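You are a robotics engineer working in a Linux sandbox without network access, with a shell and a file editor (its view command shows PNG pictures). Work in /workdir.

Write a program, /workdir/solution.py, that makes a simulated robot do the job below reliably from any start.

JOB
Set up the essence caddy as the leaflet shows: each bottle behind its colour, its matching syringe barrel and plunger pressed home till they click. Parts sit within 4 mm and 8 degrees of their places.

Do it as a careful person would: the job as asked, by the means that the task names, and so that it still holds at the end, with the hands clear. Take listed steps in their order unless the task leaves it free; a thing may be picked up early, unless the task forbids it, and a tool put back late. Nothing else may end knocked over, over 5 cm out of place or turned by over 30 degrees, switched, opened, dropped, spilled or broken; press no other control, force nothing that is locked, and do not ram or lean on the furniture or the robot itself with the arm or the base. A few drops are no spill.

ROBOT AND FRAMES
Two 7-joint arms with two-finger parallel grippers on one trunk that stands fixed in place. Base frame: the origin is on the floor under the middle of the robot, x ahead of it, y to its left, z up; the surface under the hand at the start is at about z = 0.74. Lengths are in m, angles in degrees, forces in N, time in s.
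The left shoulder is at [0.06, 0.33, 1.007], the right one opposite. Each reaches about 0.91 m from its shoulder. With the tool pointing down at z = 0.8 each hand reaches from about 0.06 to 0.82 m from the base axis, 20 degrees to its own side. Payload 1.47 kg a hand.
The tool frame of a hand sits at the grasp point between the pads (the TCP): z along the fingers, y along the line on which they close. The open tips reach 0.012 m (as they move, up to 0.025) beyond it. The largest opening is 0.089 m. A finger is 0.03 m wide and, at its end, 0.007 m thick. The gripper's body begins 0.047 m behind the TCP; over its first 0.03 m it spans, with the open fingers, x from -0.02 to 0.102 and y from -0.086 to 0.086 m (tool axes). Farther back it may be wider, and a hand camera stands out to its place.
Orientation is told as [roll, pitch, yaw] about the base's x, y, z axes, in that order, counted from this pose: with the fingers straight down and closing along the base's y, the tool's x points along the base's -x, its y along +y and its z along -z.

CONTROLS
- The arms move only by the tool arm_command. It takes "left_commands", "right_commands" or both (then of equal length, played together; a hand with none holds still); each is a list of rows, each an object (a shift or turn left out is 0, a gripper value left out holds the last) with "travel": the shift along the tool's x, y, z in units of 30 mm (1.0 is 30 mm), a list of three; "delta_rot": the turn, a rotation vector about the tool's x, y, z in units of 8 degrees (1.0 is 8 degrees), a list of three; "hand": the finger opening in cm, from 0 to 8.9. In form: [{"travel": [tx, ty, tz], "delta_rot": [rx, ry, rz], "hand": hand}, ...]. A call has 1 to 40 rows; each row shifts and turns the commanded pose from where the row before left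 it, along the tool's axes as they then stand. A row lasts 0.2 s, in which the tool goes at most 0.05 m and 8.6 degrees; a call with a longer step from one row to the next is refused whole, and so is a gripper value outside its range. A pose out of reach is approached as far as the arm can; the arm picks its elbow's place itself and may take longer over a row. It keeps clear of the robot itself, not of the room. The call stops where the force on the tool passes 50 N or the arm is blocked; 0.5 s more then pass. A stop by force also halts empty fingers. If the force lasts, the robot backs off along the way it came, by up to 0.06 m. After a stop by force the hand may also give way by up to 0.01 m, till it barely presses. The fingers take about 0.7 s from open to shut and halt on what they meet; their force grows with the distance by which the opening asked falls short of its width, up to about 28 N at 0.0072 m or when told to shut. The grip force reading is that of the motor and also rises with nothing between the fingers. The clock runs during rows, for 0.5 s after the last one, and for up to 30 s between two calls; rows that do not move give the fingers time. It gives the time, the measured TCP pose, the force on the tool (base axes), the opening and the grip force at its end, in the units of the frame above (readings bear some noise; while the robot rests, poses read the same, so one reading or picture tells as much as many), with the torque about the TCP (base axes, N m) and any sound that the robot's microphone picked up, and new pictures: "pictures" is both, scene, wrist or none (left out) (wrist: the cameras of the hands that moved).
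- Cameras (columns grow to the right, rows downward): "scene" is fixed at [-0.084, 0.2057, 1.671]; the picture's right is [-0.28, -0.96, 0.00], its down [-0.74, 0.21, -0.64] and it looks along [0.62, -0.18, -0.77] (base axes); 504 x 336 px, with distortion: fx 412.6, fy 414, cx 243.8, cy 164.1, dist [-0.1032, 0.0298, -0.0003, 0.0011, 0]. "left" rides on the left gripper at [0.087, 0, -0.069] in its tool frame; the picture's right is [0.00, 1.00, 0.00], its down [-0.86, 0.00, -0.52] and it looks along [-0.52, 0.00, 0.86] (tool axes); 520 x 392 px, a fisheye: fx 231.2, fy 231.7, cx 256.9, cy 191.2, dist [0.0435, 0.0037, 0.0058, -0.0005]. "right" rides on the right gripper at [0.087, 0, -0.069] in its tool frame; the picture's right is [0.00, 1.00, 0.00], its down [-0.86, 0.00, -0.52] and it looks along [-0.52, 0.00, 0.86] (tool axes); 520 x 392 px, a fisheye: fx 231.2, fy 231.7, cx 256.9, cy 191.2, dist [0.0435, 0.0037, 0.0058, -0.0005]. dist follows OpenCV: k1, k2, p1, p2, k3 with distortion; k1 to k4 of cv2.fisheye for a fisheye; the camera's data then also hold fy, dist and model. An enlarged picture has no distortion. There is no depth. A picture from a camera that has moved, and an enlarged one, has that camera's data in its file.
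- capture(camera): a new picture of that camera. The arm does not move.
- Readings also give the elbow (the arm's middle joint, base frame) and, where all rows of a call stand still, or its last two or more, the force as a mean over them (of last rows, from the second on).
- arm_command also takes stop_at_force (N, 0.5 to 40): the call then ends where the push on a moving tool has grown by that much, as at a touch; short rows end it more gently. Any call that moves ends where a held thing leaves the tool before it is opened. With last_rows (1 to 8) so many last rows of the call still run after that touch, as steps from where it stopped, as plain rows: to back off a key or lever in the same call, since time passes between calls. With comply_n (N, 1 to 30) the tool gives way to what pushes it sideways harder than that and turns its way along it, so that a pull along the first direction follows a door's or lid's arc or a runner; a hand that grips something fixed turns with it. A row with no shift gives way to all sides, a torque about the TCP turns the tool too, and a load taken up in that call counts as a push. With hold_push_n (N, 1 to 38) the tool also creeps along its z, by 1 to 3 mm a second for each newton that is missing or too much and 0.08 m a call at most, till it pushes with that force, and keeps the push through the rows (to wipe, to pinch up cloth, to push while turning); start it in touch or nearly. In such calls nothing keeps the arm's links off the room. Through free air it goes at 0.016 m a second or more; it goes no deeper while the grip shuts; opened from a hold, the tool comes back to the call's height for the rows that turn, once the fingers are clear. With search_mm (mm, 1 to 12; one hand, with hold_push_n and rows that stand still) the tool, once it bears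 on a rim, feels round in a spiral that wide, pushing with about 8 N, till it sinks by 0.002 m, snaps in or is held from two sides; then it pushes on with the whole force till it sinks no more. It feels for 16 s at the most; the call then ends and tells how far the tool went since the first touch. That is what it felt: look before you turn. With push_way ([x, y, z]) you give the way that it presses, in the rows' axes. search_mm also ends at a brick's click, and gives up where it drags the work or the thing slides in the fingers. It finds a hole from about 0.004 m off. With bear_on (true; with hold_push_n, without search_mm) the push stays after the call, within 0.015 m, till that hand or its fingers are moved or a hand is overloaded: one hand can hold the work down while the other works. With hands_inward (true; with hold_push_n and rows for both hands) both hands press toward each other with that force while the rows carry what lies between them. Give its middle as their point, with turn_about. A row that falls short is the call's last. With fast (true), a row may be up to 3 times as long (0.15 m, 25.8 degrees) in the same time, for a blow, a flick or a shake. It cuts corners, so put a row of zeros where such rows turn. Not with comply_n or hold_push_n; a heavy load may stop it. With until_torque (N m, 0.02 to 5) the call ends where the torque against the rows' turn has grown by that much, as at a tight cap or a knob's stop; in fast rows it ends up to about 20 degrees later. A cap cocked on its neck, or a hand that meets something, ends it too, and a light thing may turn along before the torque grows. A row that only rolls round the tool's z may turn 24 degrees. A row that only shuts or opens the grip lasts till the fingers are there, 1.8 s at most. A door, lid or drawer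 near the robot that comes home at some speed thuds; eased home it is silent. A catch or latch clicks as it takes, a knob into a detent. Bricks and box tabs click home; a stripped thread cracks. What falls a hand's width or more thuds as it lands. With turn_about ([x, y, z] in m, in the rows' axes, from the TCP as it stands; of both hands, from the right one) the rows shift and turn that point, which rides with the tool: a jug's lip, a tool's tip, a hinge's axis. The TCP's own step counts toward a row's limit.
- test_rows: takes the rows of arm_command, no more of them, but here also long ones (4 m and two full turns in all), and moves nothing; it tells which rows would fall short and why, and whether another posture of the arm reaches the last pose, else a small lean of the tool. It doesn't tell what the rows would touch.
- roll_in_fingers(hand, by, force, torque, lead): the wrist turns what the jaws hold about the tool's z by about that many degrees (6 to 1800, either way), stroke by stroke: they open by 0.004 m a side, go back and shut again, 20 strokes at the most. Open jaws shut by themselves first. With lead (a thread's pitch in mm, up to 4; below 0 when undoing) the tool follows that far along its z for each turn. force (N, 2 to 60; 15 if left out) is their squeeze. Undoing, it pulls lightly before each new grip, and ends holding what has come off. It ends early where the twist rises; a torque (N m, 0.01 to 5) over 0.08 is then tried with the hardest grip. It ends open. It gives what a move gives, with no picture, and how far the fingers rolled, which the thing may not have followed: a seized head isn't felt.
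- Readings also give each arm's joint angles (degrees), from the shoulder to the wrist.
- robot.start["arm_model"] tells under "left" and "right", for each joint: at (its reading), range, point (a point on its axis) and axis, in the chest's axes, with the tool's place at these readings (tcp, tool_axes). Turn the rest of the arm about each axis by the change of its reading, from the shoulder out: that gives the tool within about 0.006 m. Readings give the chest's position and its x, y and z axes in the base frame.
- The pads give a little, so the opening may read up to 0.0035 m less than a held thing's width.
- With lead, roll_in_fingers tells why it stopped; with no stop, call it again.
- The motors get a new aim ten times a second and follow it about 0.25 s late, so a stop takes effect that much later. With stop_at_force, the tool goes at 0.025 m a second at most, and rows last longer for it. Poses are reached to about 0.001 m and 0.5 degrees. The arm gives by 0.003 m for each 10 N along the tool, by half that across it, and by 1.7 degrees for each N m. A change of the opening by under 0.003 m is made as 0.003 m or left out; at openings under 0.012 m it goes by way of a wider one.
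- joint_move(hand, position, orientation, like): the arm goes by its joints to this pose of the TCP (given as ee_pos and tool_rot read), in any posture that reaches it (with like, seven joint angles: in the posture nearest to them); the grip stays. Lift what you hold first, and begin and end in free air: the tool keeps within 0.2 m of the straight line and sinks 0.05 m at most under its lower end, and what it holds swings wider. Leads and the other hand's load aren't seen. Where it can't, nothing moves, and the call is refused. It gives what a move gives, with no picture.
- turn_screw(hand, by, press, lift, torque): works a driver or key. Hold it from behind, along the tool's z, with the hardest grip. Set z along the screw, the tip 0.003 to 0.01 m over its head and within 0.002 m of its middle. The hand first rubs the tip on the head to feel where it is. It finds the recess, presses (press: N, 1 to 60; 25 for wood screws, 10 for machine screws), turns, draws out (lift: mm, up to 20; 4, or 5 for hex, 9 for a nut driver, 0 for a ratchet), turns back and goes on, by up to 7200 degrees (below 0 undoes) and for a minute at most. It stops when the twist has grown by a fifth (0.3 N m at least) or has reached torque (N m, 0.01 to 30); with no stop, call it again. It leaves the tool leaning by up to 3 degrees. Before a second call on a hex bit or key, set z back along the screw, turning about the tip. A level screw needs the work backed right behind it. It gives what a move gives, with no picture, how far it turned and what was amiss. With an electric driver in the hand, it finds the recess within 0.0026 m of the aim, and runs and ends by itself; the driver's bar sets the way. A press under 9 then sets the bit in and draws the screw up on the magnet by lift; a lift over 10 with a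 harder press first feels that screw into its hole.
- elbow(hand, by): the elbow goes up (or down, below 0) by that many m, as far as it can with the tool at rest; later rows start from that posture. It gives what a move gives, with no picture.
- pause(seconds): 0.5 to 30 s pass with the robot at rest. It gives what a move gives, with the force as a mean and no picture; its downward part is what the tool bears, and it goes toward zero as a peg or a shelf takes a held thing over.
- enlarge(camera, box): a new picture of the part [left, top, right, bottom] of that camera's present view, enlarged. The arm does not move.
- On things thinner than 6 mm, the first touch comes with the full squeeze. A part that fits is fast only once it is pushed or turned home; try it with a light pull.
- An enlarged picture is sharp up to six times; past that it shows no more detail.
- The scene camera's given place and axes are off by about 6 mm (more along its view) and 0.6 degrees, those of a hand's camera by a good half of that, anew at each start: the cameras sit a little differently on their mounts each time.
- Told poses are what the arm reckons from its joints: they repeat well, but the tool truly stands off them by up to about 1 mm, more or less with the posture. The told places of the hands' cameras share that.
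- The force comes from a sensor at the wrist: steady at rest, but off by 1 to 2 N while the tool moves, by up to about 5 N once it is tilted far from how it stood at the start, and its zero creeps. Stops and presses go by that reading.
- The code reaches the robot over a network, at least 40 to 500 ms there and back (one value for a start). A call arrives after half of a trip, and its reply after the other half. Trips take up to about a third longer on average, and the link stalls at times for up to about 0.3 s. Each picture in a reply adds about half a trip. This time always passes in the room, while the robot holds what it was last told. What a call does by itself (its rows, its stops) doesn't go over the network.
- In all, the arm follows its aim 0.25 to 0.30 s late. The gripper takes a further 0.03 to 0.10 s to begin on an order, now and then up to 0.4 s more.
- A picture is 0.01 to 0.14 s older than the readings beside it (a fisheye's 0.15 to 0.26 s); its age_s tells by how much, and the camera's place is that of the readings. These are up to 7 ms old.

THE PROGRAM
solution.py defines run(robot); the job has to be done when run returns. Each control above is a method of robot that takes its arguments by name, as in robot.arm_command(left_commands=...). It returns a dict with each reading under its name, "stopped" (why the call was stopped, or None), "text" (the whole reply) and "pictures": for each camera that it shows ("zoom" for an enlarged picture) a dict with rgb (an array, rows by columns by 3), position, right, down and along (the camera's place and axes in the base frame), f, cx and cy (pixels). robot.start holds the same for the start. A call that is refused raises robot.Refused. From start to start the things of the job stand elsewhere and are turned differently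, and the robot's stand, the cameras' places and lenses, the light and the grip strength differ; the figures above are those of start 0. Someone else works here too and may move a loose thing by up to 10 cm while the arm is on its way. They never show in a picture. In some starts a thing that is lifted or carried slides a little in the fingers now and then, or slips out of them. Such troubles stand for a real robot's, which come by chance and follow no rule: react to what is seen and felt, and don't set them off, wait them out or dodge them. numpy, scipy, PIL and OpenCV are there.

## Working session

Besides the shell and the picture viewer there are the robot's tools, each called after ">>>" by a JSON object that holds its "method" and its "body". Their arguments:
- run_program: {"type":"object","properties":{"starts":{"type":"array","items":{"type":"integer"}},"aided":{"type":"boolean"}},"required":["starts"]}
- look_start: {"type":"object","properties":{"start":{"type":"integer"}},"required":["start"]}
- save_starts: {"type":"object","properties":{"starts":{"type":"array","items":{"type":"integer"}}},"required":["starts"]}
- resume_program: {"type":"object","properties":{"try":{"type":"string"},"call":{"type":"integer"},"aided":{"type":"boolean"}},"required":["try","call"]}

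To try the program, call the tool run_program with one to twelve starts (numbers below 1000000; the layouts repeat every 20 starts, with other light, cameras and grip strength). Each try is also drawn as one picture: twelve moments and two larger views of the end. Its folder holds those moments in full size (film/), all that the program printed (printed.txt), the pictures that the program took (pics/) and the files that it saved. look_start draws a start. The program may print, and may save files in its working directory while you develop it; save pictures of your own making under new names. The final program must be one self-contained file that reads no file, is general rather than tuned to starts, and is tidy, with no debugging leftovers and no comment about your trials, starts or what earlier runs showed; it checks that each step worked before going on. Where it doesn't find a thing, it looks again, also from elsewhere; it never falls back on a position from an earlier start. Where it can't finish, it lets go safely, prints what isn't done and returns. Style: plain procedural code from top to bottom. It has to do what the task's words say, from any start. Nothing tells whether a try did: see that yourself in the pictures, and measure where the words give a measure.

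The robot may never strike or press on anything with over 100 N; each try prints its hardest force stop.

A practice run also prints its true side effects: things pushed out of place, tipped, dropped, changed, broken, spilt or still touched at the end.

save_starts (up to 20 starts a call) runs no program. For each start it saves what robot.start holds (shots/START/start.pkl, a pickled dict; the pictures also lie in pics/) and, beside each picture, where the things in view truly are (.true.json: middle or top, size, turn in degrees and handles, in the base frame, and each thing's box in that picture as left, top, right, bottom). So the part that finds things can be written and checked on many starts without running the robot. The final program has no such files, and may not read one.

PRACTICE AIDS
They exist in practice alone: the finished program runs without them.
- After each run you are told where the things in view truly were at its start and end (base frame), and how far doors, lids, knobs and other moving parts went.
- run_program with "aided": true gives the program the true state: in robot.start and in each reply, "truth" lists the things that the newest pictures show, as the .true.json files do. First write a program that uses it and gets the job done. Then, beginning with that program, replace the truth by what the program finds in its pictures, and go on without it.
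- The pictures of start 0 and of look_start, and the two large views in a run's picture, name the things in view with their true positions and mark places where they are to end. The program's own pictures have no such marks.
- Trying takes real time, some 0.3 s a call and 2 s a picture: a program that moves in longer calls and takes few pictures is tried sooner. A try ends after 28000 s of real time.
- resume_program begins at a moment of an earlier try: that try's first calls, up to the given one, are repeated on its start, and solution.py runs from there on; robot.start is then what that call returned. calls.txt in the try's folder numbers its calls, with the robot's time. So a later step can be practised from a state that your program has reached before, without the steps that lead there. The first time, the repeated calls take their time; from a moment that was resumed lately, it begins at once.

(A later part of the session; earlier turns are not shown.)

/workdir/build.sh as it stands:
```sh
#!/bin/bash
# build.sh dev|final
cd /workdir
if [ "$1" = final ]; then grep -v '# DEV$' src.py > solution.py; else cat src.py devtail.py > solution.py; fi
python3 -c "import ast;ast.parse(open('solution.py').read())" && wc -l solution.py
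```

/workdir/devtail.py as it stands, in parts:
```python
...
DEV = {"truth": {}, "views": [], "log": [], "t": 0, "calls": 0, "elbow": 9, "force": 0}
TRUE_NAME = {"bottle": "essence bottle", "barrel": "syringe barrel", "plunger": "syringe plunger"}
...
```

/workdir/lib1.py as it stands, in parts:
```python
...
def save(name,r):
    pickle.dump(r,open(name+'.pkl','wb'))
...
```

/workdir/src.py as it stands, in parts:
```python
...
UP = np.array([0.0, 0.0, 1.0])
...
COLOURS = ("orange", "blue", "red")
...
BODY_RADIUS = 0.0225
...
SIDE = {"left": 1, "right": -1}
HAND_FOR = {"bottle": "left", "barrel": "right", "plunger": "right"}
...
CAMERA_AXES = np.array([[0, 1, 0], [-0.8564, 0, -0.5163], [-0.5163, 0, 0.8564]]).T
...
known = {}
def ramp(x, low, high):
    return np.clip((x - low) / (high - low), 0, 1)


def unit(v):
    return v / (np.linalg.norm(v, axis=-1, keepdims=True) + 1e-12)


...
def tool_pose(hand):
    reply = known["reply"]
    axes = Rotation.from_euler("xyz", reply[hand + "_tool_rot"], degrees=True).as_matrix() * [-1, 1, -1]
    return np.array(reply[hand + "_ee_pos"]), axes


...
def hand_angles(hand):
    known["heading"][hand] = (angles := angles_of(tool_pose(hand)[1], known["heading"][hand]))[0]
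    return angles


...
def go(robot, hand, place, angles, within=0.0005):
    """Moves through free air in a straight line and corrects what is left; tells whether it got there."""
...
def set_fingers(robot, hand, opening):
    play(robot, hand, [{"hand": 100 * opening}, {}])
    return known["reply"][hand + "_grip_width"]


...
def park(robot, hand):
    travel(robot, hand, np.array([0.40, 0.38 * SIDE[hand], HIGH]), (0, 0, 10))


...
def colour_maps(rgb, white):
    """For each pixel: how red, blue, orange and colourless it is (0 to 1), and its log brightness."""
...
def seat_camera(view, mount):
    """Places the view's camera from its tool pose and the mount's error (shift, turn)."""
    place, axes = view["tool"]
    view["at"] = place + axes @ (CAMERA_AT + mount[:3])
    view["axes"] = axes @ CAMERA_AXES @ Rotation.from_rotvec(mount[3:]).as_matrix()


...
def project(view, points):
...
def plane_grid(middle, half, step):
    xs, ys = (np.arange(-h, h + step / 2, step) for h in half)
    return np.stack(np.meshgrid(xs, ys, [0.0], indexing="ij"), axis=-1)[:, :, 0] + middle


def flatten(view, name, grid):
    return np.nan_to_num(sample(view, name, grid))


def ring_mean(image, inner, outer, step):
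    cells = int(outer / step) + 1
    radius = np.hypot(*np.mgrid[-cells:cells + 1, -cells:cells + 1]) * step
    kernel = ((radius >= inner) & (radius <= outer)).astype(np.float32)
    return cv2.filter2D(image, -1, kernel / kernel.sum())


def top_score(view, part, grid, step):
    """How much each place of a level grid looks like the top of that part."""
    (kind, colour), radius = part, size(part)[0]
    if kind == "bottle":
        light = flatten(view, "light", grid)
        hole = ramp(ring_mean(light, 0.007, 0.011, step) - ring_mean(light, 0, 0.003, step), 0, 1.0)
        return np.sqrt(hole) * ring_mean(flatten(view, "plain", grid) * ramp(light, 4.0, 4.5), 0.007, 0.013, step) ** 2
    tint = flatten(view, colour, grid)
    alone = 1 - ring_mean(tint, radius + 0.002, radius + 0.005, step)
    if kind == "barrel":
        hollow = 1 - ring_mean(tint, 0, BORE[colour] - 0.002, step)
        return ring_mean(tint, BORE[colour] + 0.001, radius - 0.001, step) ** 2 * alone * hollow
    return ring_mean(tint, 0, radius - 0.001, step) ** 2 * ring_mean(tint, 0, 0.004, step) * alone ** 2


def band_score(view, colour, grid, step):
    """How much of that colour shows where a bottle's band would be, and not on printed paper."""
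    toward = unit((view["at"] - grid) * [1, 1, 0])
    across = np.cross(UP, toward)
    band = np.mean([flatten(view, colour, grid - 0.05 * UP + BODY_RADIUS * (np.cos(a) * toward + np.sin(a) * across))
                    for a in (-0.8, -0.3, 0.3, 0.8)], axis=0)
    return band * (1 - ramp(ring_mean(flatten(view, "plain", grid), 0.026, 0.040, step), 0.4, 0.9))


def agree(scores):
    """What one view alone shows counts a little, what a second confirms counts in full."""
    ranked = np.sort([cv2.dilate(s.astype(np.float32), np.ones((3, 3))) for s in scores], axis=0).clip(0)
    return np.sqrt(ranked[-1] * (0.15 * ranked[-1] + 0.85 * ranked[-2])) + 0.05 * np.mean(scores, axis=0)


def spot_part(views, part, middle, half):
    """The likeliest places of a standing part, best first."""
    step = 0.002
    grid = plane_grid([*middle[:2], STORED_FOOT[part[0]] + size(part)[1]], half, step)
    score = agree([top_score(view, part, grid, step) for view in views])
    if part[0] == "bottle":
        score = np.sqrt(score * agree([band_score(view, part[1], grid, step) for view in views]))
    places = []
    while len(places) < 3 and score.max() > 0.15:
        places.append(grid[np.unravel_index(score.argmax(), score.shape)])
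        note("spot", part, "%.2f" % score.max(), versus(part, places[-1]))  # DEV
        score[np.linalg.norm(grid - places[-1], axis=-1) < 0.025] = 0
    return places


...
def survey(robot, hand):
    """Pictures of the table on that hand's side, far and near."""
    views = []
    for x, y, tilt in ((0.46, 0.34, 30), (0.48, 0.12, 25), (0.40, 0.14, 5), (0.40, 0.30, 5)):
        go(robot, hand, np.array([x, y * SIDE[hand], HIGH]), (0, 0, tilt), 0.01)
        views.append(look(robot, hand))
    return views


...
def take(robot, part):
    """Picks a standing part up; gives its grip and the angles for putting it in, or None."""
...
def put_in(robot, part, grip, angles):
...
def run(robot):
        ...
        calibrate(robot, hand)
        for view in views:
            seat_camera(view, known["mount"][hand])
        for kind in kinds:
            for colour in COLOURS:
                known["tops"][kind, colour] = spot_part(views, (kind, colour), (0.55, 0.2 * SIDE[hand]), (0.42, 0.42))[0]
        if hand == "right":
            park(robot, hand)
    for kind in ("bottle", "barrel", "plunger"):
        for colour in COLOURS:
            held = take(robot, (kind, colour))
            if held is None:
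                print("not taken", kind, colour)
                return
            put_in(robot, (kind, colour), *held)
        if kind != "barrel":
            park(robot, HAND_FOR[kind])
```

View /workdir/a.png

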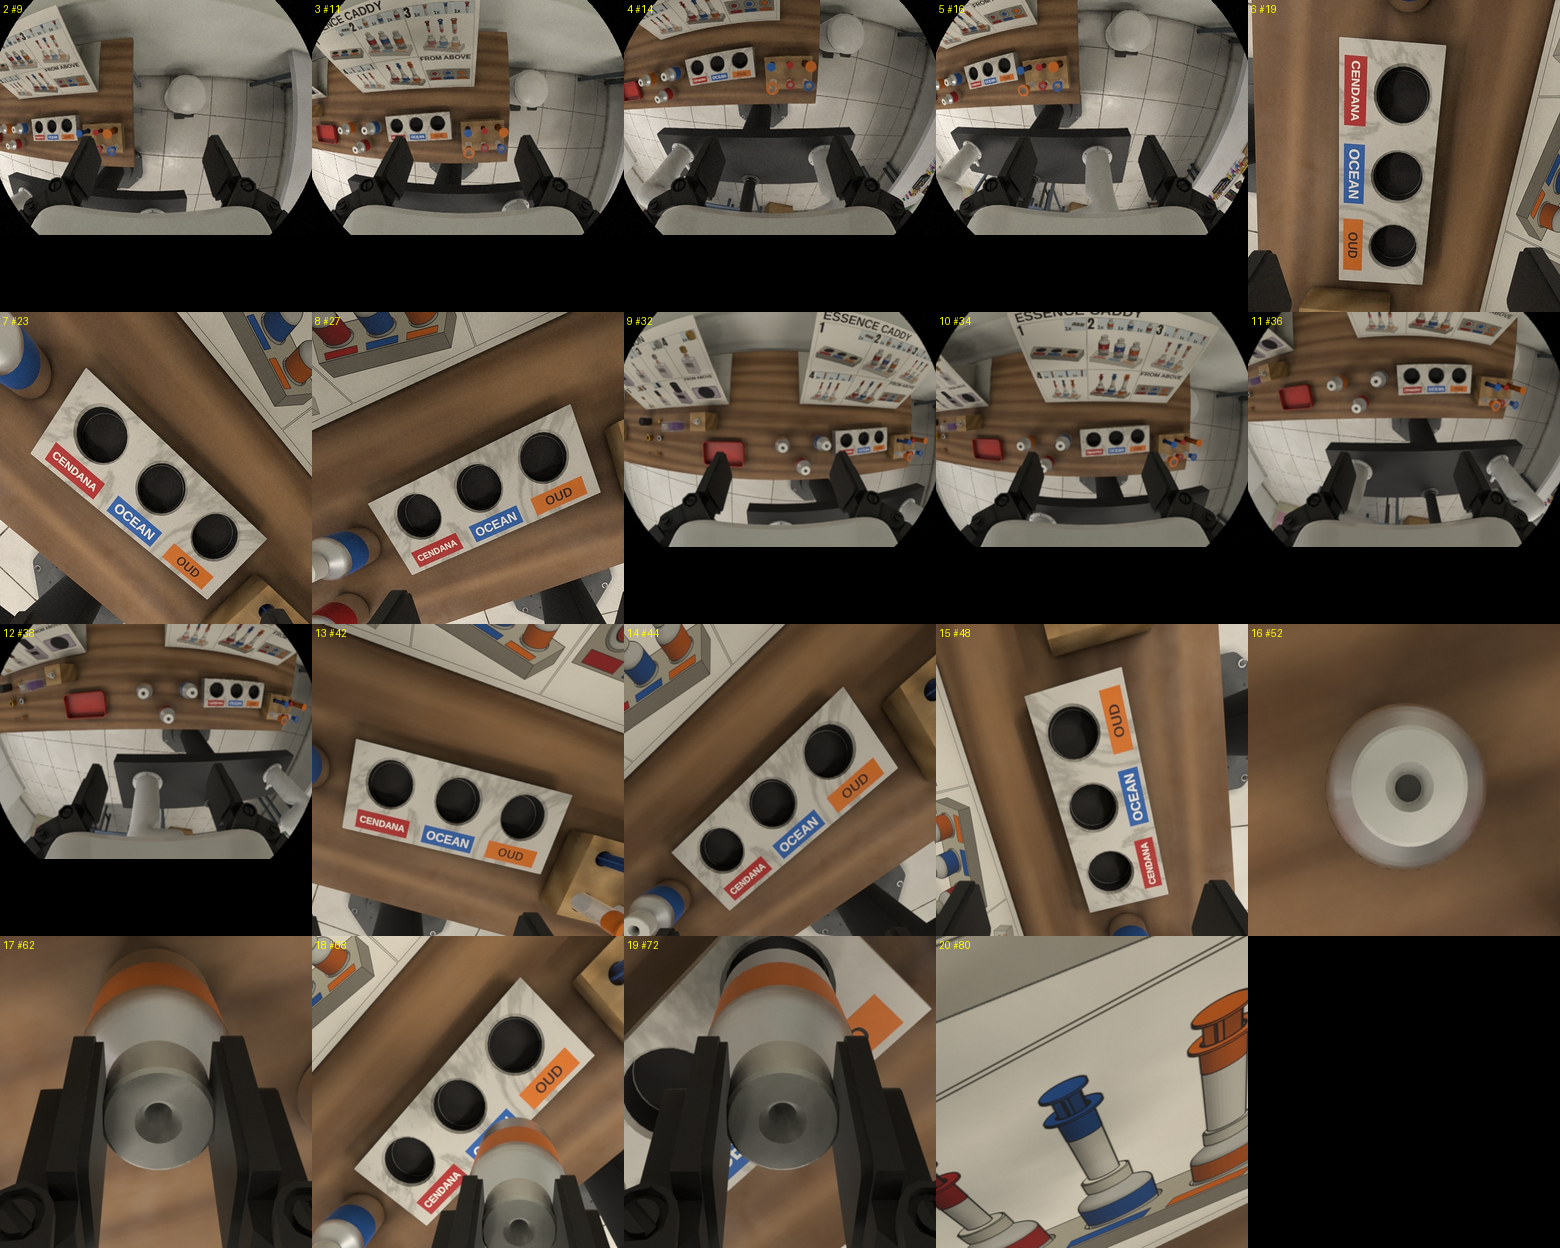

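```bash
cd /workdir && cat > off.py <<'EOF'
# offline helpers: the solution's functions on kept views
import pickle,glob,cv2,numpy as np,types,sys
S=types.ModuleType('S'); exec(compile(open('src.py').read()+open('devtail.py').read(),'src','exec'),S.__dict__)
S.known.update(placed={},tops={})
def view(d,mount=None):
    c=d['pic']; rgb=cv2.imdecode(d['png'],1) if 'png' in d else c['rgb']
    v=dict(tool=d['tool'],fisheye=c.get('dist'),middle=(c['cx'],c['cy']),focal=(c['f'],c.get('fy',c['f'])),maps=S.colour_maps(rgb,d['white']),rgb=rgb,dev=dict(tags=[]))
    S.seat_camera(v,d['mount'] if mount is None else mount); return v
def load(run): return pickle.load(open('runs/'+run+'/views.pkl','rb'))
def surveys():
    "yields name, hand, views, truth"
    from data import RUNS,load as l0
    CAL=pickle.load(open('cal_tool.pkl','rb'))
    for run in RUNS:
        D=l0(run)
        for h in ('left','right'):
            m,w=CAL[run,h]; m=np.r_[S.CAMERA_AXES@m[:3],m[3:]]
            yield run[5:],h,[view(dict(e,white=w,mount=m)) for e in D['log'] if e['hand']==h and e['tag']=='survey'],D['truth']
    for f in sorted(glob.glob('runs/*/views.pkl')):
        V=pickle.load(open(f,'rb'))
        for h in ('left','right'):
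            L=[d for d in V[2:] if d['hand']==h and 'dist' in d['pic']][:4]
            if len(L)==4 and L[-1]['truth']:
                m=[d for d in V if d['hand']==h][-1]['mount']
                yield f.split('/')[1],h,[view(d,m) for d in L],L[-1]['truth']
EOF
cat > t_b.py <<'EOF'
from off import *
from PIL import Image
ims=[]
for name,h,V,T in surveys():
    if h!='left' or name[-2:] not in ('13','29','t8','24','35'): continue
    row=[]
    for k in S.COLOURS:
        g=S.plane_grid(T[k+' essence bottle']['centre'][:2]+[0.828],(0.05,0.05),0.0008)[::-1,::-1]
        for v in (V+V)[:4]:
            uv=S.project(v,g).astype(np.float32); row.append(cv2.remap(v['rgb'],uv[...,0],uv[...,1],cv2.INTER_LINEAR))
    ims.append(np.hstack(row))
Image.fromarray(np.vstack(ims)).save('a.png')
EOF
python3 t_b.py
```

```text
(no output)
```

View /workdir/a.png

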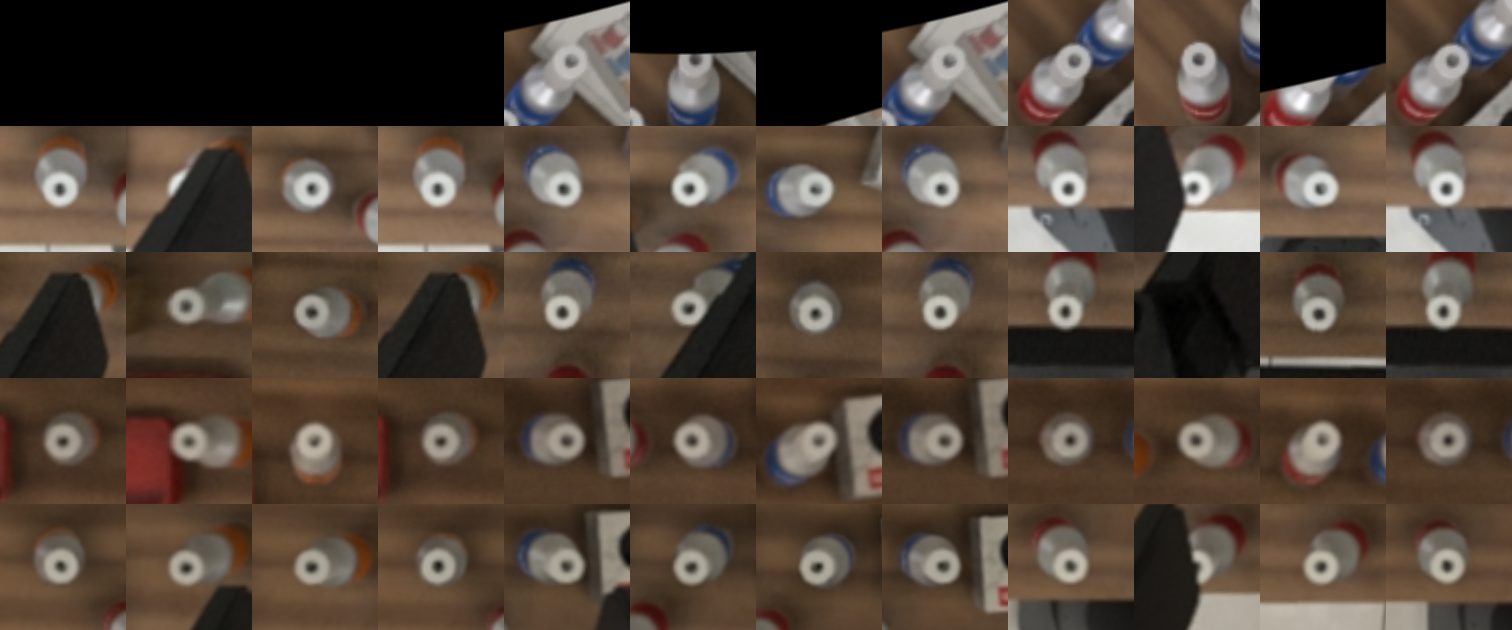

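```bash
cd /workdir && python3 - <<'EOF'
s=open('src.py').read()
a=s.index('def band_score'); b=s.index('def agree')
s=s[:a]+'''def band_score(views, caps, colour, grid):
    """How much of that colour shows where a bottle's band would be, in the views that see its side."""
    total, weights = 0, 0.05
    for view, cap in zip(views, caps):
        sight = unit(view["at"] - grid) * [1, 1, 0]
        toward = unit(sight)
        across = np.cross(UP, toward)
        middle = grid - 0.05 * UP
        band = np.mean([flatten(view, colour, middle + BODY_RADIUS * (np.cos(a) * toward + np.sin(a) * across))
                        for a in (-0.7, 0, 0.7)], axis=0)
        paper = np.minimum(*[flatten(view, "plain", middle + side * across) for side in (-0.033, 0.033)])
        weight = cv2.dilate(cap, np.ones((3, 3))) * ramp(np.linalg.norm(sight, axis=-1), 0.15, 0.5)
        total, weights = total + weight * band * (1 - 0.9 * paper), weights + weight
    return total / weights


'''+s[b:]
s=s.replace('''    score = agree([top_score(view, part, grid, step) for view in views])
    if part[0] == "bottle":
        score = np.sqrt(score * agree([band_score(view, part[1], grid, step) for view in views]))
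''','''    tops = [top_score(view, part, grid, step).clip(0) for view in views]
    score = agree(tops)
    if part[0] == "bottle":
        score = score * np.sqrt(band_score(views, tops, part[1], grid))
''')
s=s.replace('''        return np.sqrt(hole) * ring_mean(flatten(view, "plain", grid) * ramp(light, 4.0, 4.5), 0.007, 0.013, step) ** 2
''','''        plain = flatten(view, "plain", grid)
        white = ring_mean(plain * ramp(light, 4.0, 4.5), 0.007, 0.013, step)
        return np.sqrt(hole) * white ** 2 * ring_mean(plain, 0, 0.007, step)
''')
s=s.replace("np.ones((3, 3))) for s in scores], axis=0).clip(0)","np.ones((3, 3))) for s in scores], axis=0)")
s=s.replace("((0.46, 0.34, 30), (0.48, 0.12, 25), (0.40, 0.14, 5), (0.40, 0.30, 5))","((0.44, 0.34, 8), (0.40, 0.34, 45), (0.44, 0.08, 42), (0.45, 0.08, 8))")
open('src.py','w').write(s)
EOF
cat > t_s.py <<'EOF'
from off import *
kinds=sys.argv[1].split(','); pat=sys.argv[2] if len(sys.argv)>2 else ''
for name,h,V,T in surveys():
    if name<pat: continue
    S.DEV['truth']=T
    for kind in kinds:
        if S.HAND_FOR[kind]!=h: continue
        s=''
        for k in S.COLOURS:
            S.DEV['log'].clear()
            P=S.spot_part(V,(kind,k),(0.55,0.2*S.SIDE[h]),(0.42,0.42)); t=T.get(k+' '+S.TRUE_NAME[kind])
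            s+=' | '+' '.join('%s(%d)'%(l.split(') ')[1][:4],np.linalg.norm(p[:2]-t['centre'][:2])*1000) for l,p in zip(S.DEV['log'],P))
        print(name,kind,s)
EOF
python3 t_s.py bottle
```

```text
010_start13 bottle  |  | 0.25(7) 0.16(202) | 0.69(4)
011_start20 bottle  | 0.63(1) | 0.56(4) | 0.66(3) 0.16(100)
011_start24 bottle  | 0.60(1) | 0.44(2) | 0.76(3)
011_start26 bottle  | 0.79(2) | 0.78(2) | 0.78(1) 0.21(353) 0.17(379)
011_start27 bottle  | 0.69(3) | 0.84(1) | 0.74(0) 0.17(289)
011_start30 bottle  | 0.64(2) | 0.32(2) | 0.73(3)
011_start35 bottle  | 0.65(4) | 0.45(4) | 0.86(4)
011_start38 bottle  | 0.64(5) | 0.55(6) 0.17(230) | 0.58(1) 0.18(247)
011_start8 bottle  | 0.65(1) | 0.36(1) | 0.68(1) 0.16(278)
012_start29 bottle  | 0.93(2) 0.17(545) | 0.26(3) | 0.73(2) 0.16(316)
```

```bash
cd /workdir && python3 - <<'EOF'
s=open('src.py').read()
a=s.index('    for kind in ("bottle", "barrel", "plunger"):\n        for colour in COLOURS:\n            held')
s=s[:a]+'''    for kind in ("bottle", "barrel", "plunger"):
        hand = HAND_FOR[kind]
        for colour in COLOURS:
            for attempt in range(3):
                held = take(robot, (kind, colour))
                if held is not None:
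                    break
                here = tool_pose(hand)[0]
                go(robot, hand, np.r_[here[:2], max(here[2], 1.0)], hand_angles(hand), 0.01)
                set_fingers(robot, hand, 0.089)
                views = survey(robot, hand)
                for part in list(known["tops"]):
                    if HAND_FOR[part[0]] == hand and not known["placed"].get(part):
                        known["tops"][part] = spot_part(views, part, (0.55, 0.2 * SIDE[hand]), (0.42, 0.42))[0]
            if held is None:
                print("not taken", kind, colour)
                return
            put_in(robot, (kind, colour), *held)
        if kind != "barrel":
            park(robot, HAND_FOR[kind])
'''
open('src.py','w').write(s)
EOF
./build.sh dev
```

```text
775 solution.py
```

>>> {"method": "run_program", "body": {"starts": [29,40,41,42], "aided": true}}

```text
start 29: the program ran to its end; ended at 568 s after 378 calls; force stops 0; side effects: none; picture: runs/013_start29/film.png
truly, at the start (base frame, m): marble essence caddy middle [0.437, 0.039, 0.755], turned -87.0 degrees; red essence bottle middle [0.366, 0.264, 0.784], turned 175.0 degrees; blue essence bottle middle [0.437, 0.205, 0.784], turned -162.0 degrees; orange essence bottle middle [0.433, 0.328, 0.784], turned -89.0 degrees; red syringe barrel middle [0.385, -0.175, 0.782], turned -88.0 degrees; red syringe plunger middle [0.437, -0.173, 0.785], turned -88.0 degrees; blue syringe barrel middle [0.387, -0.221, 0.79], turned -88.0 degrees; blue syringe plunger middle [0.436, -0.127, 0.793], turned -88.0 degrees; orange syringe barrel middle [0.384, -0.129, 0.796], turned -88.0 degrees; orange syringe plunger middle [0.439, -0.219, 0.799], turned -88.0 degrees;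 syringe block middle [0.411, -0.174, 0.76], turned -88.0 degrees; essence caddy leaflet middle [0.661, 0.06, 0.873], turned -90.0 degrees; light switch rocker middle [0.785, 0.1, 1.193], turned to 7.0 degrees (shut -7.0, open 7.0)
truly, at the end (base frame, m): marble essence caddy middle [0.437, 0.039, 0.755], turned -87.0 degrees; red essence bottle middle [0.443, 0.111, 0.792], turned -173.0 degrees; blue essence bottle middle [0.448, 0.039, 0.792], turned 170.0 degrees; orange essence bottle middle [0.452, -0.033, 0.792], turned -112.0 degrees; red syringe barrel middle [0.443, 0.111, 0.862], turned -34.0 degrees; red syringe plunger middle [0.443, 0.111, 0.878], turned -64.0 degrees; blue syringe barrel middle [0.448, 0.039, 0.87], turned 8.0 degrees; blue syringe plunger middle [0.448, 0.039, 0.886], turned -30.0 degrees; orange syringe barrel middle [0.452, -0.033, 0.876], turned -94.0 degrees; orange syringe plunger middle [0.452, -0.033, 0.892], turned -132.0 degrees; white spray pump middle [0.505, 0.58, 0.802], turned -90.0 degrees; scrap tray middle [0.395, 0.53, 0.752], turned -90.0 degrees; pump block middle [0.505, 0.58, 0.786], turned -90.0 degrees; syringe block middle [0.411, -0.174, 0.76], turned -88.0 degrees
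truly, parts that move: light switch rocker turns from -7 (shut) to 7 (open) degrees: 7 at the start, 7 to 7 on the way, 7 at the end

start 40: the program ran to its end; ended at 568 s after 383 calls; force stops 0; side effects: none; picture: runs/013_start40/film.png
truly, at the start (base frame, m): marble essence caddy middle [0.602, 0.009, 0.755], turned -146.0 degrees; red essence bottle middle [0.675, 0.174, 0.784], turned -143.0 degrees; blue essence bottle middle [0.729, 0.125, 0.784], turned -128.0 degrees; orange essence bottle middle [0.843, 0.151, 0.784], turned 112.0 degrees; red syringe barrel middle [0.392, -0.147, 0.782], turned -103.0 degrees; red syringe plunger middle [0.443, -0.159, 0.785], turned -103.0 degrees; blue syringe barrel middle [0.382, -0.192, 0.79], turned -103.0 degrees; blue syringe plunger middle [0.454, -0.115, 0.793], turned -103.0 degrees; orange syringe barrel middle [0.403, -0.103, 0.796], turned -103.0 degrees; orange syringe plunger middle [0.432, -0.204, 0.799], turned -103.0 degrees; syringe block middle [0.418, -0.153, 0.76], turned -103.0 degrees; essence caddy leaflet middle [0.703, -0.158, 0.873], turned -136.0 degrees; light switch rocker middle [0.838, -0.202, 1.193], turned to 7.0 degrees (shut -7.0, open 7.0)
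truly, at the end (base frame, m): marble essence caddy middle [0.602, 0.009, 0.755], turned -146.0 degrees; red essence bottle middle [0.668, 0.04, 0.792], turned -144.0 degrees; blue essence bottle middle [0.609, 0.0, 0.792], turned -122.0 degrees; orange essence bottle middle [0.549, -0.042, 0.792], turned 88.0 degrees; red syringe barrel middle [0.668, 0.04, 0.862], turned -80.0 degrees; red syringe plunger middle [0.668, 0.04, 0.878], turned -97.0 degrees; blue syringe barrel middle [0.609, 0.0, 0.87], turned -56.0 degrees; blue syringe plunger middle [0.609, 0.0, 0.886], turned -115.0 degrees; orange syringe barrel middle [0.549, -0.042, 0.876], turned -96.0 degrees; orange syringe plunger middle [0.549, -0.042, 0.892], turned -133.0 degrees; syringe block middle [0.418, -0.153, 0.76], turned -103.0 degrees
truly, parts that move: light switch rocker turns from -7 (shut) to 7 (open) degrees: 7 at the start, 7 to 7 on the way, 7 at the end

start 41: the program ran to its end; ended at 598 s after 380 calls; force stops 0; side effects: none; picture: runs/013_start41/film.png
truly, at the start (base frame, m): marble essence caddy middle [0.437, 0.013, 0.755], turned -88.0 degrees; red essence bottle middle [0.305, 0.227, 0.784], turned -82.0 degrees; blue essence bottle middle [0.441, 0.185, 0.784], turned -57.0 degrees; orange essence bottle middle [0.322, 0.311, 0.784], turned 136.0 degrees; red syringe barrel middle [0.355, -0.186, 0.782], turned -119.0 degrees; red syringe plunger middle [0.401, -0.211, 0.785], turned -119.0 degrees; blue syringe barrel middle [0.333, -0.226, 0.79], turned -119.0 degrees; blue syringe plunger middle [0.423, -0.171, 0.793], turned -119.0 degrees; orange syringe barrel middle [0.378, -0.145, 0.796], turned -119.0 degrees; orange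 syringe plunger middle [0.378, -0.251, 0.799], turned -119.0 degrees; essence caddy leaflet middle [0.607, -0.019, 0.873], turned -91.0 degrees; syringe block middle [0.378, -0.198, 0.76], turned -119.0 degrees; light switch rocker middle [0.735, 0.05, 1.193], turned to 7.0 degrees (shut -7.0, open 7.0); white spray pump middle [0.455, 0.53, 0.802], turned -90.0 degrees
truly, at the end (base frame, m): marble essence caddy middle [0.437, 0.014, 0.755], turned -88.0 degrees; red essence bottle middle [0.447, 0.086, 0.792], turned -22.0 degrees; blue essence bottle middle [0.449, 0.013, 0.792], turned -86.0 degrees; orange essence bottle middle [0.45, -0.059, 0.792], turned -5.0 degrees; red syringe barrel middle [0.447, 0.086, 0.862], turned -59.0 degrees; red syringe plunger middle [0.447, 0.086, 0.878], turned -58.0 degrees; blue syringe barrel middle [0.449, 0.013, 0.87], turned 2.0 degrees; blue syringe plunger middle [0.449, 0.013, 0.886], turned -99.0 degrees; orange syringe barrel middle [0.45, -0.059, 0.876], turned -94.0 degrees; orange syringe plunger middle [0.45, -0.059, 0.892], turned -150.0 degrees; white spray pump middle [0.455, 0.53, 0.802], turned -90.0 degrees; pump block middle [0.455, 0.53, 0.786], turned -90.0 degrees; scrap tray middle [0.345, 0.48, 0.752], turned -90.0 degrees; syringe block middle [0.378, -0.198, 0.76], turned -119.0 degrees; perfume flacon middle [0.44, 0.67, 0.787], turned -90.0 degrees
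truly, parts that move: light switch rocker turns from -7 (shut) to 7 (open) degrees: 7 at the start, 7 to 7 on the way, 7 at the end

start 42: the program ran to its end; ended at 43 s after 21 calls; force stops 0; side effects: none; picture: runs/013_start42/film.png
truly, at the start (base frame, m): marble essence caddy middle [0.364, 0.038, 0.755], turned -84.0 degrees; red essence bottle middle [0.307, 0.219, 0.784], turned 157.0 degrees; blue essence bottle middle [0.383, 0.204, 0.784], turned 70.0 degrees; orange essence bottle middle [0.443, 0.398, 0.784], turned 90.0 degrees; red syringe barrel middle [0.345, -0.185, 0.782], turned -88.0 degrees; red syringe plunger middle [0.397, -0.183, 0.785], turned -88.0 degrees; blue syringe barrel middle [0.347, -0.231, 0.79], turned -88.0 degrees; blue syringe plunger middle [0.395, -0.137, 0.793], turned -88.0 degrees; orange syringe barrel middle [0.343, -0.139, 0.796], turned -88.0 degrees; orange syringe plunger middle [0.399, -0.229, 0.799], turned -88.0 degrees; syringe block middle [0.371, -0.184, 0.76], turned -88.0 degrees; light switch rocker middle [0.685, 0.1, 1.193], turned to 7.0 degrees (shut -7.0, open 7.0); essence caddy leaflet middle [0.561, 0.06, 0.873], turned -90.0 degrees
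truly, at the end (base frame, m): marble essence caddy middle [0.364, 0.038, 0.755], turned -84.0 degrees; red essence bottle middle [0.307, 0.219, 0.784], turned 157.0 degrees; blue essence bottle middle [0.383, 0.204, 0.784], turned 70.0 degrees; orange essence bottle middle [0.443, 0.398, 0.784], turned 90.0 degrees; red syringe barrel middle [0.345, -0.185, 0.782], turned -88.0 degrees; red syringe plunger middle [0.397, -0.183, 0.785], turned -88.0 degrees; blue syringe barrel middle [0.347, -0.231, 0.79], turned -88.0 degrees; blue syringe plunger middle [0.395, -0.137, 0.793], turned -88.0 degrees; orange syringe barrel middle [0.343, -0.139, 0.796], turned -88.0 degrees; orange syringe plunger middle [0.399, -0.229, 0.799], turned -88.0 degrees; syringe block middle [0.371, -0.184, 0.76], turned -88.0 degrees; essence caddy leaflet middle [0.561, 0.06, 0.873], turned -90.0 degrees; white spray pump middle [0.405, 0.58, 0.802], turned -90.0 degrees; pump block middle [0.405, 0.58, 0.786], turned -90.0 degrees; scrap tray middle [0.295, 0.53, 0.752], turned -90.0 degrees
truly, parts that move: light switch rocker turns from -7 (shut) to 7 (open) degrees: 7 at the start, 7 to 7 on the way, 7 at the end
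Traceback (most recent call last):
  File "solution.py", line 770, in run
    real_run(robot)
    ~~~~~~~~^^^^^^^
  File "solution.py", line 697, in run
    known["tops"][kind, colour] = spot_part(views, (kind, colour), (0.55, 0.2 * SIDE[hand]), (0.42, 0.42))[0]
                                  ~~~~~~~~~~~~~~~~~~~~~~~~~~~~~~~~~~~~~~~~~~~~~~~~~~~~~~~~~~~~~~~~~~~~~~~~^^^
IndexError: list index out of range
```

```bash
cd /workdir && cat runs/013_start42/log.txt | head -20; echo; grep -v spot runs/013_start29/log.txt | cut -c1-190
```

```text
 24.8 #11 spot caddy 0.32 [0.368  0.044  4.8171]
 42.3 #21 caddy 3 share 0.95 ERR [-0.  -0.6] -0.4 [-0.1  1.  -2.9  1.9  6.4  0.9]
 42.3 #21 Traceback (most recent call last):
  File "solution.py", line 770, in run
    real_run(robot)
    ~~~~~~~~^^^^^^^
  File "solution.py", line 697, in run
    known["tops"][kind, colour] = spot_part(views, (kind, colour), (0.55, 0.2 * SIDE[hand]), (0.42, 0.42))[0]
                                  ~~~~~~~~~~~~~~~~~~~~~~~~~~~~~~~~~~~~~~~~~~~~~~~~~~~~~~~~~~~~~~~~~~~~~~~~^^^
IndexError: list index out of range

 42.3 #21 END calls 21 pictures 9 lowest elbow 1.1789 real 34

 44.2 #26 caddy 3 share 0.95 ERR [-1.4 -0.5] 0.9 [-6.2  2.4  1.9 -6.7  1.7  2.5]
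 77.6 #50 caddy 3 share 0.94 ERR [-0.3 -0.4] 0.5 [-1.9 -1.8  0.2  3.6 -0.2 -0.6]
 77.6 #50 plan ('bottle', 'orange') cost 0.1 [[-20.0, 0.0, 15.0], [-43.0, 0.0, 15.0]]
 85.7 #54 top ('bottle', 'orange') score 1.00 share 1.00 ERR [-0.8  0.5 -0. ] true tilt 0
 97.0 #61 grip ('bottle', 'orange') 0.0268
 97.0 #62 held ('bottle', 'orange') share 0.89 shift [-2.1  0.9  0. ] tilt [-1.9  0.3] ERR [-1.5  0.1 -0.5] true tilt 0
106.2 #68 caddy 1 share 0.82 ERR [-0.7 -0.6] 0.5 [-1.9 -1.8  0.2  3.6 -0.2 -0.6]
109.2 #71 held ('bottle', 'orange') share 0.74 shift [-0.3  0.9 -1. ] tilt [-0.9  0.4] ERR [-0.9 -0.5  0.6] true tilt 1
112.9 #72   mouth True foot 0.7654 [0.2, 0.5, -1.0]
116.0 #73     ! stopped in row 12 (left hand): the force on the tool changed by as much as was asked; the commanded pose now lies on the row's line, as far along as the tool got None
116.0 #73   foot 0.7483 [0.8, 0.1, 0.2]
119.1 #75 plan ('bottle', 'blue') cost 0.0 [[-18.0, 0.0, 15.0], [-47.0, 0.0, 15.0]]
122.9 #78 top ('bottle', 'blue') score 1.00 share 1.00 ERR [-0.6 -0.6 -0. ] true tilt 0
136.3 #87 grip ('bottle', 'blue') 0.0268
136.3 #88 held ('bottle', 'blue') share 0.92 shift [-1.2 -0.1 -1.3] tilt [-0.5  0.4] ERR [-1.6 -0.3  1. ] true tilt 0
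144.6 #94 caddy 1 share 0.82 ERR [-0.1 -0.3] 0.5 [-1.9 -1.8  0.2  3.6 -0.2 -0.6]
147.6 #97 held ('bottle', 'blue') share 0.88 shift [-1.4 -0.2 -1.2] tilt [-0.1  1.1] ERR [-1.2 -0.2  0.5] true tilt 1
151.3 #98   mouth True foot 0.7644 [0.4, -0.4, -1.0]
154.0 #99     ! stopped in row 10 (left hand): the force on the tool changed by as much as was asked; the commanded pose now lies on the row's line, as far along as the tool got None
154.0 #99   foot 0.7480 [0.8, -0.2, -0.7]
157.1 #101 plan ('bottle', 'red') cost 1.1 [[-62.0, 0.0, 10.0], [-50.0, 0.0, 10.0]]
163.7 #106 top ('bottle', 'red') score 1.00 share 1.00 ERR [-0.6 -0.  -0. ] true tilt 0
177.2 #115 grip ('bottle', 'red') 0.0265
177.2 #116 held ('bottle', 'red') share 0.92 shift [-2.6  0.4 -0.3] tilt [-1.2  1.7] ERR [-1.3  0.8 -0.2] true tilt 0
183.9 #121 caddy 1 share 0.92 ERR [ 0.2 -0.4] 0.5 [-1.9 -1.8  0.2  3.6 -0.2 -0.6]
189.7 #126 held ('bottle', 'red') share 0.85 shift [-2.2  0.3 -0.4] tilt [-0.8  1. ] ERR [-1.2  0.8  0.2] true tilt 1
193.4 #127   mouth True foot 0.7647 [0.1, -0.1, -1.4]
196.2 #128     ! stopped in row 11 (left hand): the force on the tool changed by as much as was asked; the commanded pose now lies on the row's line, as far along as the tool got None
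196.2 #128   foot 0.7479 [0.0, -0.1, 0.4]
206.0 #134 plan ('barrel', 'orange') cost 3.3 [[42.0, 0.0, 15.0], [37.0, 0.0, 15.0]]
208.8 #136 top ('barrel', 'orange') score 1.00 share 0.56 ERR [-1.1  0.4  0. ] true tilt 0
220.6 #143 grip ('barrel', 'orange') 0.0311
220.6 #144 held ('barrel', 'orange') share 0.57 shift [ 1.8 -0.2 -2.1] tilt [0.  0.6] ERR [0.7 0.9 2.5] true tilt 1
227.0 #149 top ('bottle', 'orange') score 1.00 share 1.00 ERR [-1.1  0.2 -0. ] true tilt 0
229.9 #152 held ('barrel', 'orange') share 0.54 shift [ 2.  -0.2 -2.4] tilt [0.1 0.1] ERR [-0.2  0.8  3.1] true tilt 1
233.7 #153     ! stopped in row 14 (right hand): the force on the tool changed by as much as was asked; the commanded pose now lies on the row's line, as far along as the tool got None
233.7 #153   mouth False foot 0.8340 [0.0, 0.3, 0.9]
234.9 #154   press [ 0.2  0.2 -0.1] [ 0.  0. -2.] [-0.6, -0.2, 3.5] None
236.2 #155   press [ 0.3  0.5 -0.9] [-0.2 -0.2 -4. ] [-0.1, -0.1, 5.2] None
237.5 #156   press [ 0.4  0.  -2.1] [-0.5 -0.7 -6. ] [-0.4, 0.3, 5.8] None
238.7 #157   press [ 0.2  0.1 -2.9] [-0.9 -0.7 -8. ] [-0.3, 0.1, 7.7] None
240.0 #158   press [ 0.3  0.2 -3.3] [ -1.1  -0.8 -10. ] [-0.6, -0.1, 9.5] None
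241.2 #159   press [ 1.   0.5 -3.6] [ -1.4  -1.  -12. ] [-0.4, -0.1, 11.6] None
242.5 #160   press [ 0.2  0.5 -4. ] [ -2.4  -1.5 -14. ] [0.4, 0.0, 12.7] None
243.8 #161     ! None snap
243.8 #161   press [-0.9 -0.3 -8.3] [ -2.6  -2.  -16. ] [0.3, -0.1, 11.0] snap
245.6 #162   clicked True
245.6 #162   foot 0.8256 [-0.1, 0.2, 0.4]
248.8 #164 plan ('barrel', 'blue') cost 4.7 [[-42.0, 0.0, 15.0], [54.0, 0.0, 15.0]]
256.1 #169 top ('barrel', 'blue') score 1.00 share 1.00 ERR [-0.5  0.7  0. ] true tilt 0
268.8 #177 grip ('barrel', 'blue') 0.0265
268.8 #178 held ('barrel', 'blue') share 0.67 shift [ 0.9  0.3 -1.8] tilt [-0.3 -0. ] ERR [-0.2  0.2  2. ] true tilt 0
279.1 #184 top ('bottle', 'blue') score 1.00 share 1.00 ERR [-0.6 -0.5 -0. ] true tilt 0
283.4 #188 held ('barrel', 'blue') share 0.69 shift [ 0.9  0.3 -1.8] tilt [-0.3  0. ] ERR [-0.5  0.5  2.3] true tilt 0
287.3 #189     ! stopped in row 14 (right hand): the force on the tool changed by as much as was asked; the commanded pose now lies on the row's line, as far along as the tool got None
287.3 #189   mouth False foot 0.8336 [-0.4, 0.2, 0.8]
288.6 #190   press [0.3 0.2 0. ] [ 0.  0. -2.] [-0.7, -0.3, 3.5] None
289.9 #191   press [ 0.4  0.6 -0.5] [-0.3 -0.2 -4. ] [-0.3, 0.0, 4.9] None
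291.1 #192   press [ 0.3  0.3 -1.9] [-0.7 -0.8 -6. ] [-0.3, 0.2, 5.4] None
292.4 #193   press [ 0.   0.1 -2.4] [-1.  -1.1 -8. ] [-0.1, 0.5, 7.1] None
293.8 #194   press [ 0.3  0.5 -2.8] [ -1.   -1.2 -10. ] [-0.3, 0.1, 9.8] None
295.0 #195   press [ 0.5  0.4 -3.1] [ -1.3  -1.7 -12. ] [-0.8, 0.7, 11.2] None
296.3 #196   press [ 0.3  0.  -3.6] [ -1.8  -2.1 -14. ] [-0.4, 0.5, 13.7] None
297.6 #197     ! None snap
297.6 #197   press [-0.2 -0.9 -7.8] [ -2.1  -2.1 -16. ] [-0.3, 0.6, 10.3] snap
299.4 #198   clicked True
299.4 #198   foot 0.8259 [0.2, 0.6, 0.6]
302.5 #200 plan ('barrel', 'red') cost 0.3 [[-5.0, 0.0, 15.0], [49.0, 0.0, 15.0]]
310.5 #206 top ('barrel', 'red') score 1.00 share 1.00 ERR [-0.1  0.7  0. ] true tilt 0
324.1 #215 grip ('barrel', 'red') 0.0232
324.1 #216 held ('barrel', 'red') share 0.85 shift [-1.3 -0.2 -0.2] tilt [ 6.5 -0.2] ERR [-5.6  0.1  0.1] true tilt 0
334.7 #223 top ('bottle', 'red') score 1.00 share 1.00 ERR [-0.4 -0.6 -0. ] true tilt 0
340.4 #227 held ('barrel', 'red') share 0.64 shift [ 1.1 -0.1 -2.4] tilt [0.2 0.6] ERR [-0.1  0.6  2.7] true tilt 0
344.5 #228     ! stopped in row 14 (right hand): the force on the tool changed by as much as was asked; the commanded pose now lies on the row's line, as far along as the tool got None
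344.5 #228   mouth False foot 0.8334 [-0.2, 0.4, 0.8]
345.8 #229   press [0.2 0.2 0.1] [ 0.  0. -2.] [-0.7, -0.2, 3.1] None
347.0 #230   press [ 0.3  0.3 -0.5] [-0.2 -0.2 -4. ] [-0.2, 0.5, 4.5] None
348.3 #231   press [ 0.5  0.2 -1.8] [-0.5 -0.5 -6. ] [-0.2, 0.6, 5.4] None
349.5 #232   press [ 0.6  0.2 -2.3] [-1.  -0.7 -8. ] [-0.7, 0.0, 7.2] None
350.8 #233   press [ 0.1  0.5 -2.6] [ -1.6  -0.9 -10. ] [-0.3, 0.0, 9.4] None
352.1 #234   press [ 0.3  0.9 -3. ] [ -1.7  -1.4 -12. ] [-0.2, 0.0, 10.3] None
353.3 #235   press [ 0.4  0.5 -3.7] [ -2.   -2.3 -14. ] [-0.2, 0.4, 12.5] None
354.6 #236   press [ 0.   0.3 -4. ] [ -2.4  -2.8 -16. ] [0.4, 0.5, 13.5] None
355.9 #237     ! None snap
355.9 #237   press [-0.4 -0.7 -8.2] [ -2.4  -3.1 -18. ] [-0.1, 0.8, 11.9] snap
357.9 #238   clicked True
357.9 #238   foot 0.8254 [-0.4, 0.4, 0.6]
361.1 #240 plan ('plunger', 'orange') cost 1.1 [[76.0, 0.0, 15.0], [37.0, 0.0, 15.0]]
369.6 #246 top ('plunger', 'orange') score 1.00 share 1.00 ERR [-1.4  0.1  0. ] true tilt 0
378.0 #251 grip ('plunger', 'orange') 0.0248
378.0 #252 held ('plunger', 'orange') share 0.68 shift [-3.6  0.6  2.3] tilt [0.9 3.8] ERR [-1.3 -6.4 -3. ] true tilt 0
385.6 #257 top ('barrel', 'orange') score 0.99 share 0.70 ERR [-0.6 -0.3  0. ] true tilt 0
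390.9 #262 held ('plunger', 'orange') share 0.63 shift [-3.4  0.6  2.2] tilt [-1.1 -0.9] ERR [-1.7 -1.3 -3.3] true tilt 1
394.7 #263   mouth True foot 0.9202 [0.0, 0.2, -0.1]
399.1 #264   foot 0.8472 [-0.1, 0.1, -0.2]
409.2 #271   press [-0.9  0.1 -1.9] [ 0.  0. -2.] [-0.5, 0.3, -0.2] None
410.4 #272   press [ 0.6 -0.3 -3. ] [ 0.9 -0.1 -4. ] [-0.4, 0.2, 1.8] None
411.7 #273   press [ 0.2  0.1 -3.2] [ 0.3  0.2 -6. ] [-0.4, 0.2, 4.8] None
413.0 #274   press [ 0.3  0.6 -3.2] [ 0.1  0.1 -8. ] [-0.2, 0.0, 5.9] None
414.2 #275   press [ 0.9  0.  -3.2] [ -0.2  -0.5 -10. ] [-0.8, 0.0, 8.4] None
415.5 #276   press [ 0.   1.2 -3.4] [ -1.1  -0.5 -12. ] [-0.3, 0.1, 10.8] None
416.7 #277   press [ 0.  -0.3 -3.7] [ -1.1  -1.7 -14. ] [-0.4, 0.2, 13.4] None
418.1 #278     ! None snap
418.1 #278   press [ 0.3  0.  -4.5] [ -1.1  -1.4 -16. ] [-0.7, -0.1, 14.9] snap
420.1 #279   clicked True
423.2 #281 plan ('plunger', 'blue') cost 1.7 [[-2.0, 0.0, 15.0], [54.0, 0.0, 15.0]]
427.9 #285 top ('plunger', 'blue') score 1.00 share 1.00 ERR [-1.   0.2  0. ] true tilt 0
443.5 #295 grip ('plunger', 'blue') 0.0203
443.5 #296 held ('plunger', 'blue') share 0.84 shift [-2.8 -0.1  1.9] tilt [5.4 0.7] ERR [-7.6 -0.2 -2.3] true tilt 0
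451.6 #301 top ('barrel', 'blue') score 1.00 share 1.00 ERR [-0.5 -0.3  0. ] true tilt 0
456.9 #306 held ('plunger', 'blue') share 0.86 shift [-0.6 -0.1 -0.3] tilt [0.4 0.3] ERR [-1.  -0.5  0. ] true tilt 0
460.6 #307   mouth True foot 0.9088 [-0.1, 0.0, -0.1]
464.5 #308   foot 0.8483 [-0.1, -0.2, -0.1]
476.2 #316   press [-0.2  0.3 -1.9] [ 0.  0. -2.] [-0.3, 0.0, -0.2] None
477.4 #317   press [ 0.4 -0.5 -3.6] [ 0.2 -0.3 -4. ] [-0.4, 0.1, 0.7] None
478.7 #318   press [-0.3  0.7 -3.5] [-0.2  0.2 -6. ] [-0.5, -0.3, 3.0] None
479.9 #319   press [ 1.   0.5 -3.8] [ 0.1 -0.5 -8. ] [-0.7, -0.1, 5.2] None
481.2 #320   press [ 0.7  0.5 -3.8] [ -0.9  -1.  -10. ] [-0.4, -0.1, 7.7] None
482.5 #321   press [ 0.3  0.2 -3.9] [ -1.6  -1.5 -12. ] [-0.3, -0.3, 10.1] None
483.8 #322   press [-0.3  0.1 -4.2] [ -1.9  -1.7 -14. ] [-0.2, -0.4, 12.5] None
485.0 #323   press [ 0.3  0.7 -4.2] [ -1.6  -1.8 -16. ] [-0.3, 0.0, 15.2] None
486.3 #324     ! None snap
486.3 #324   press [ 0.3  0.3 -5.3] [ -1.9  -2.5 -18. ] [-0.4, -0.4, 16.2] snap
488.6 #325   clicked True
491.7 #327 plan ('plunger', 'red') cost 0.0 [[23.0, 0.0, 15.0], [49.0, 0.0, 15.0]]
498.3 #332 top ('plunger', 'red') score 1.00 share 1.00 ERR [-1.   0.1  0. ] true tilt 0
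510.6 #340 grip ('plunger', 'red') 0.0176
510.6 #341 held ('plunger', 'red') share 0.50 shift [-1.8 -0.2  0.5] tilt [2.5 1.1] ERR [-4.2 -1.  -0.9] true tilt 0
520.8 #348 top ('barrel', 'red') score 1.00 share 1.00 ERR [-0.6  0.1  0. ] true tilt 0
525.0 #352 held ('plunger', 'red') share 0.76 shift [-0.4 -0.2 -0.8] tilt [-0.5  0.5] ERR [-0.7 -0.6  0.4] true tilt 1
528.7 #353   mouth True foot 0.8931 [-0.5, 0.2, -0.1]
531.8 #354   foot 0.8484 [-0.5, 0.0, 0.1]
544.7 #363   press [ 0.  0. -2.] [ 0.  0. -2.] [-0.5, 0.1, 0.1] None
545.9 #364   press [ 0.3  0.1 -3.4] [ 0.  0. -4.] [-0.4, 0.1, 0.9] None
547.2 #365   press [-0.4  0.  -3.6] [-0.3 -0.1 -6. ] [-0.2, 0.0, 2.6] None
548.5 #366   press [ 0.3  0.8 -3.6] [ 0.1 -0.1 -8. ] [-0.3, -0.2, 4.9] None
549.7 #367   press [ 0.3  0.4 -3.8] [ -0.2  -0.9 -10. ] [-0.7, -0.2, 7.4] None
551.0 #368   press [ 0.  -0.6 -3.9] [ -0.5  -1.3 -12. ] [-0.4, 0.1, 9.5] None
552.3 #369   press [ 0.3  0.7 -3.9] [ -0.5  -0.7 -14. ] [-0.6, -0.2, 11.9] None
553.6 #370   press [ 0.6  0.5 -4. ] [ -0.8  -1.4 -16. ] [-0.9, -0.2, 14.0] None
554.8 #371     ! None snap
554.8 #371   press [ 0.2  0.3 -5.2] [ -1.4  -1.9 -18. ] [-0.6, 0.0, 15.8] snap
557.1 #372   clicked True
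568.0 #378 END calls 378 pictures 52 lowest elbow 1.169 real 588
```

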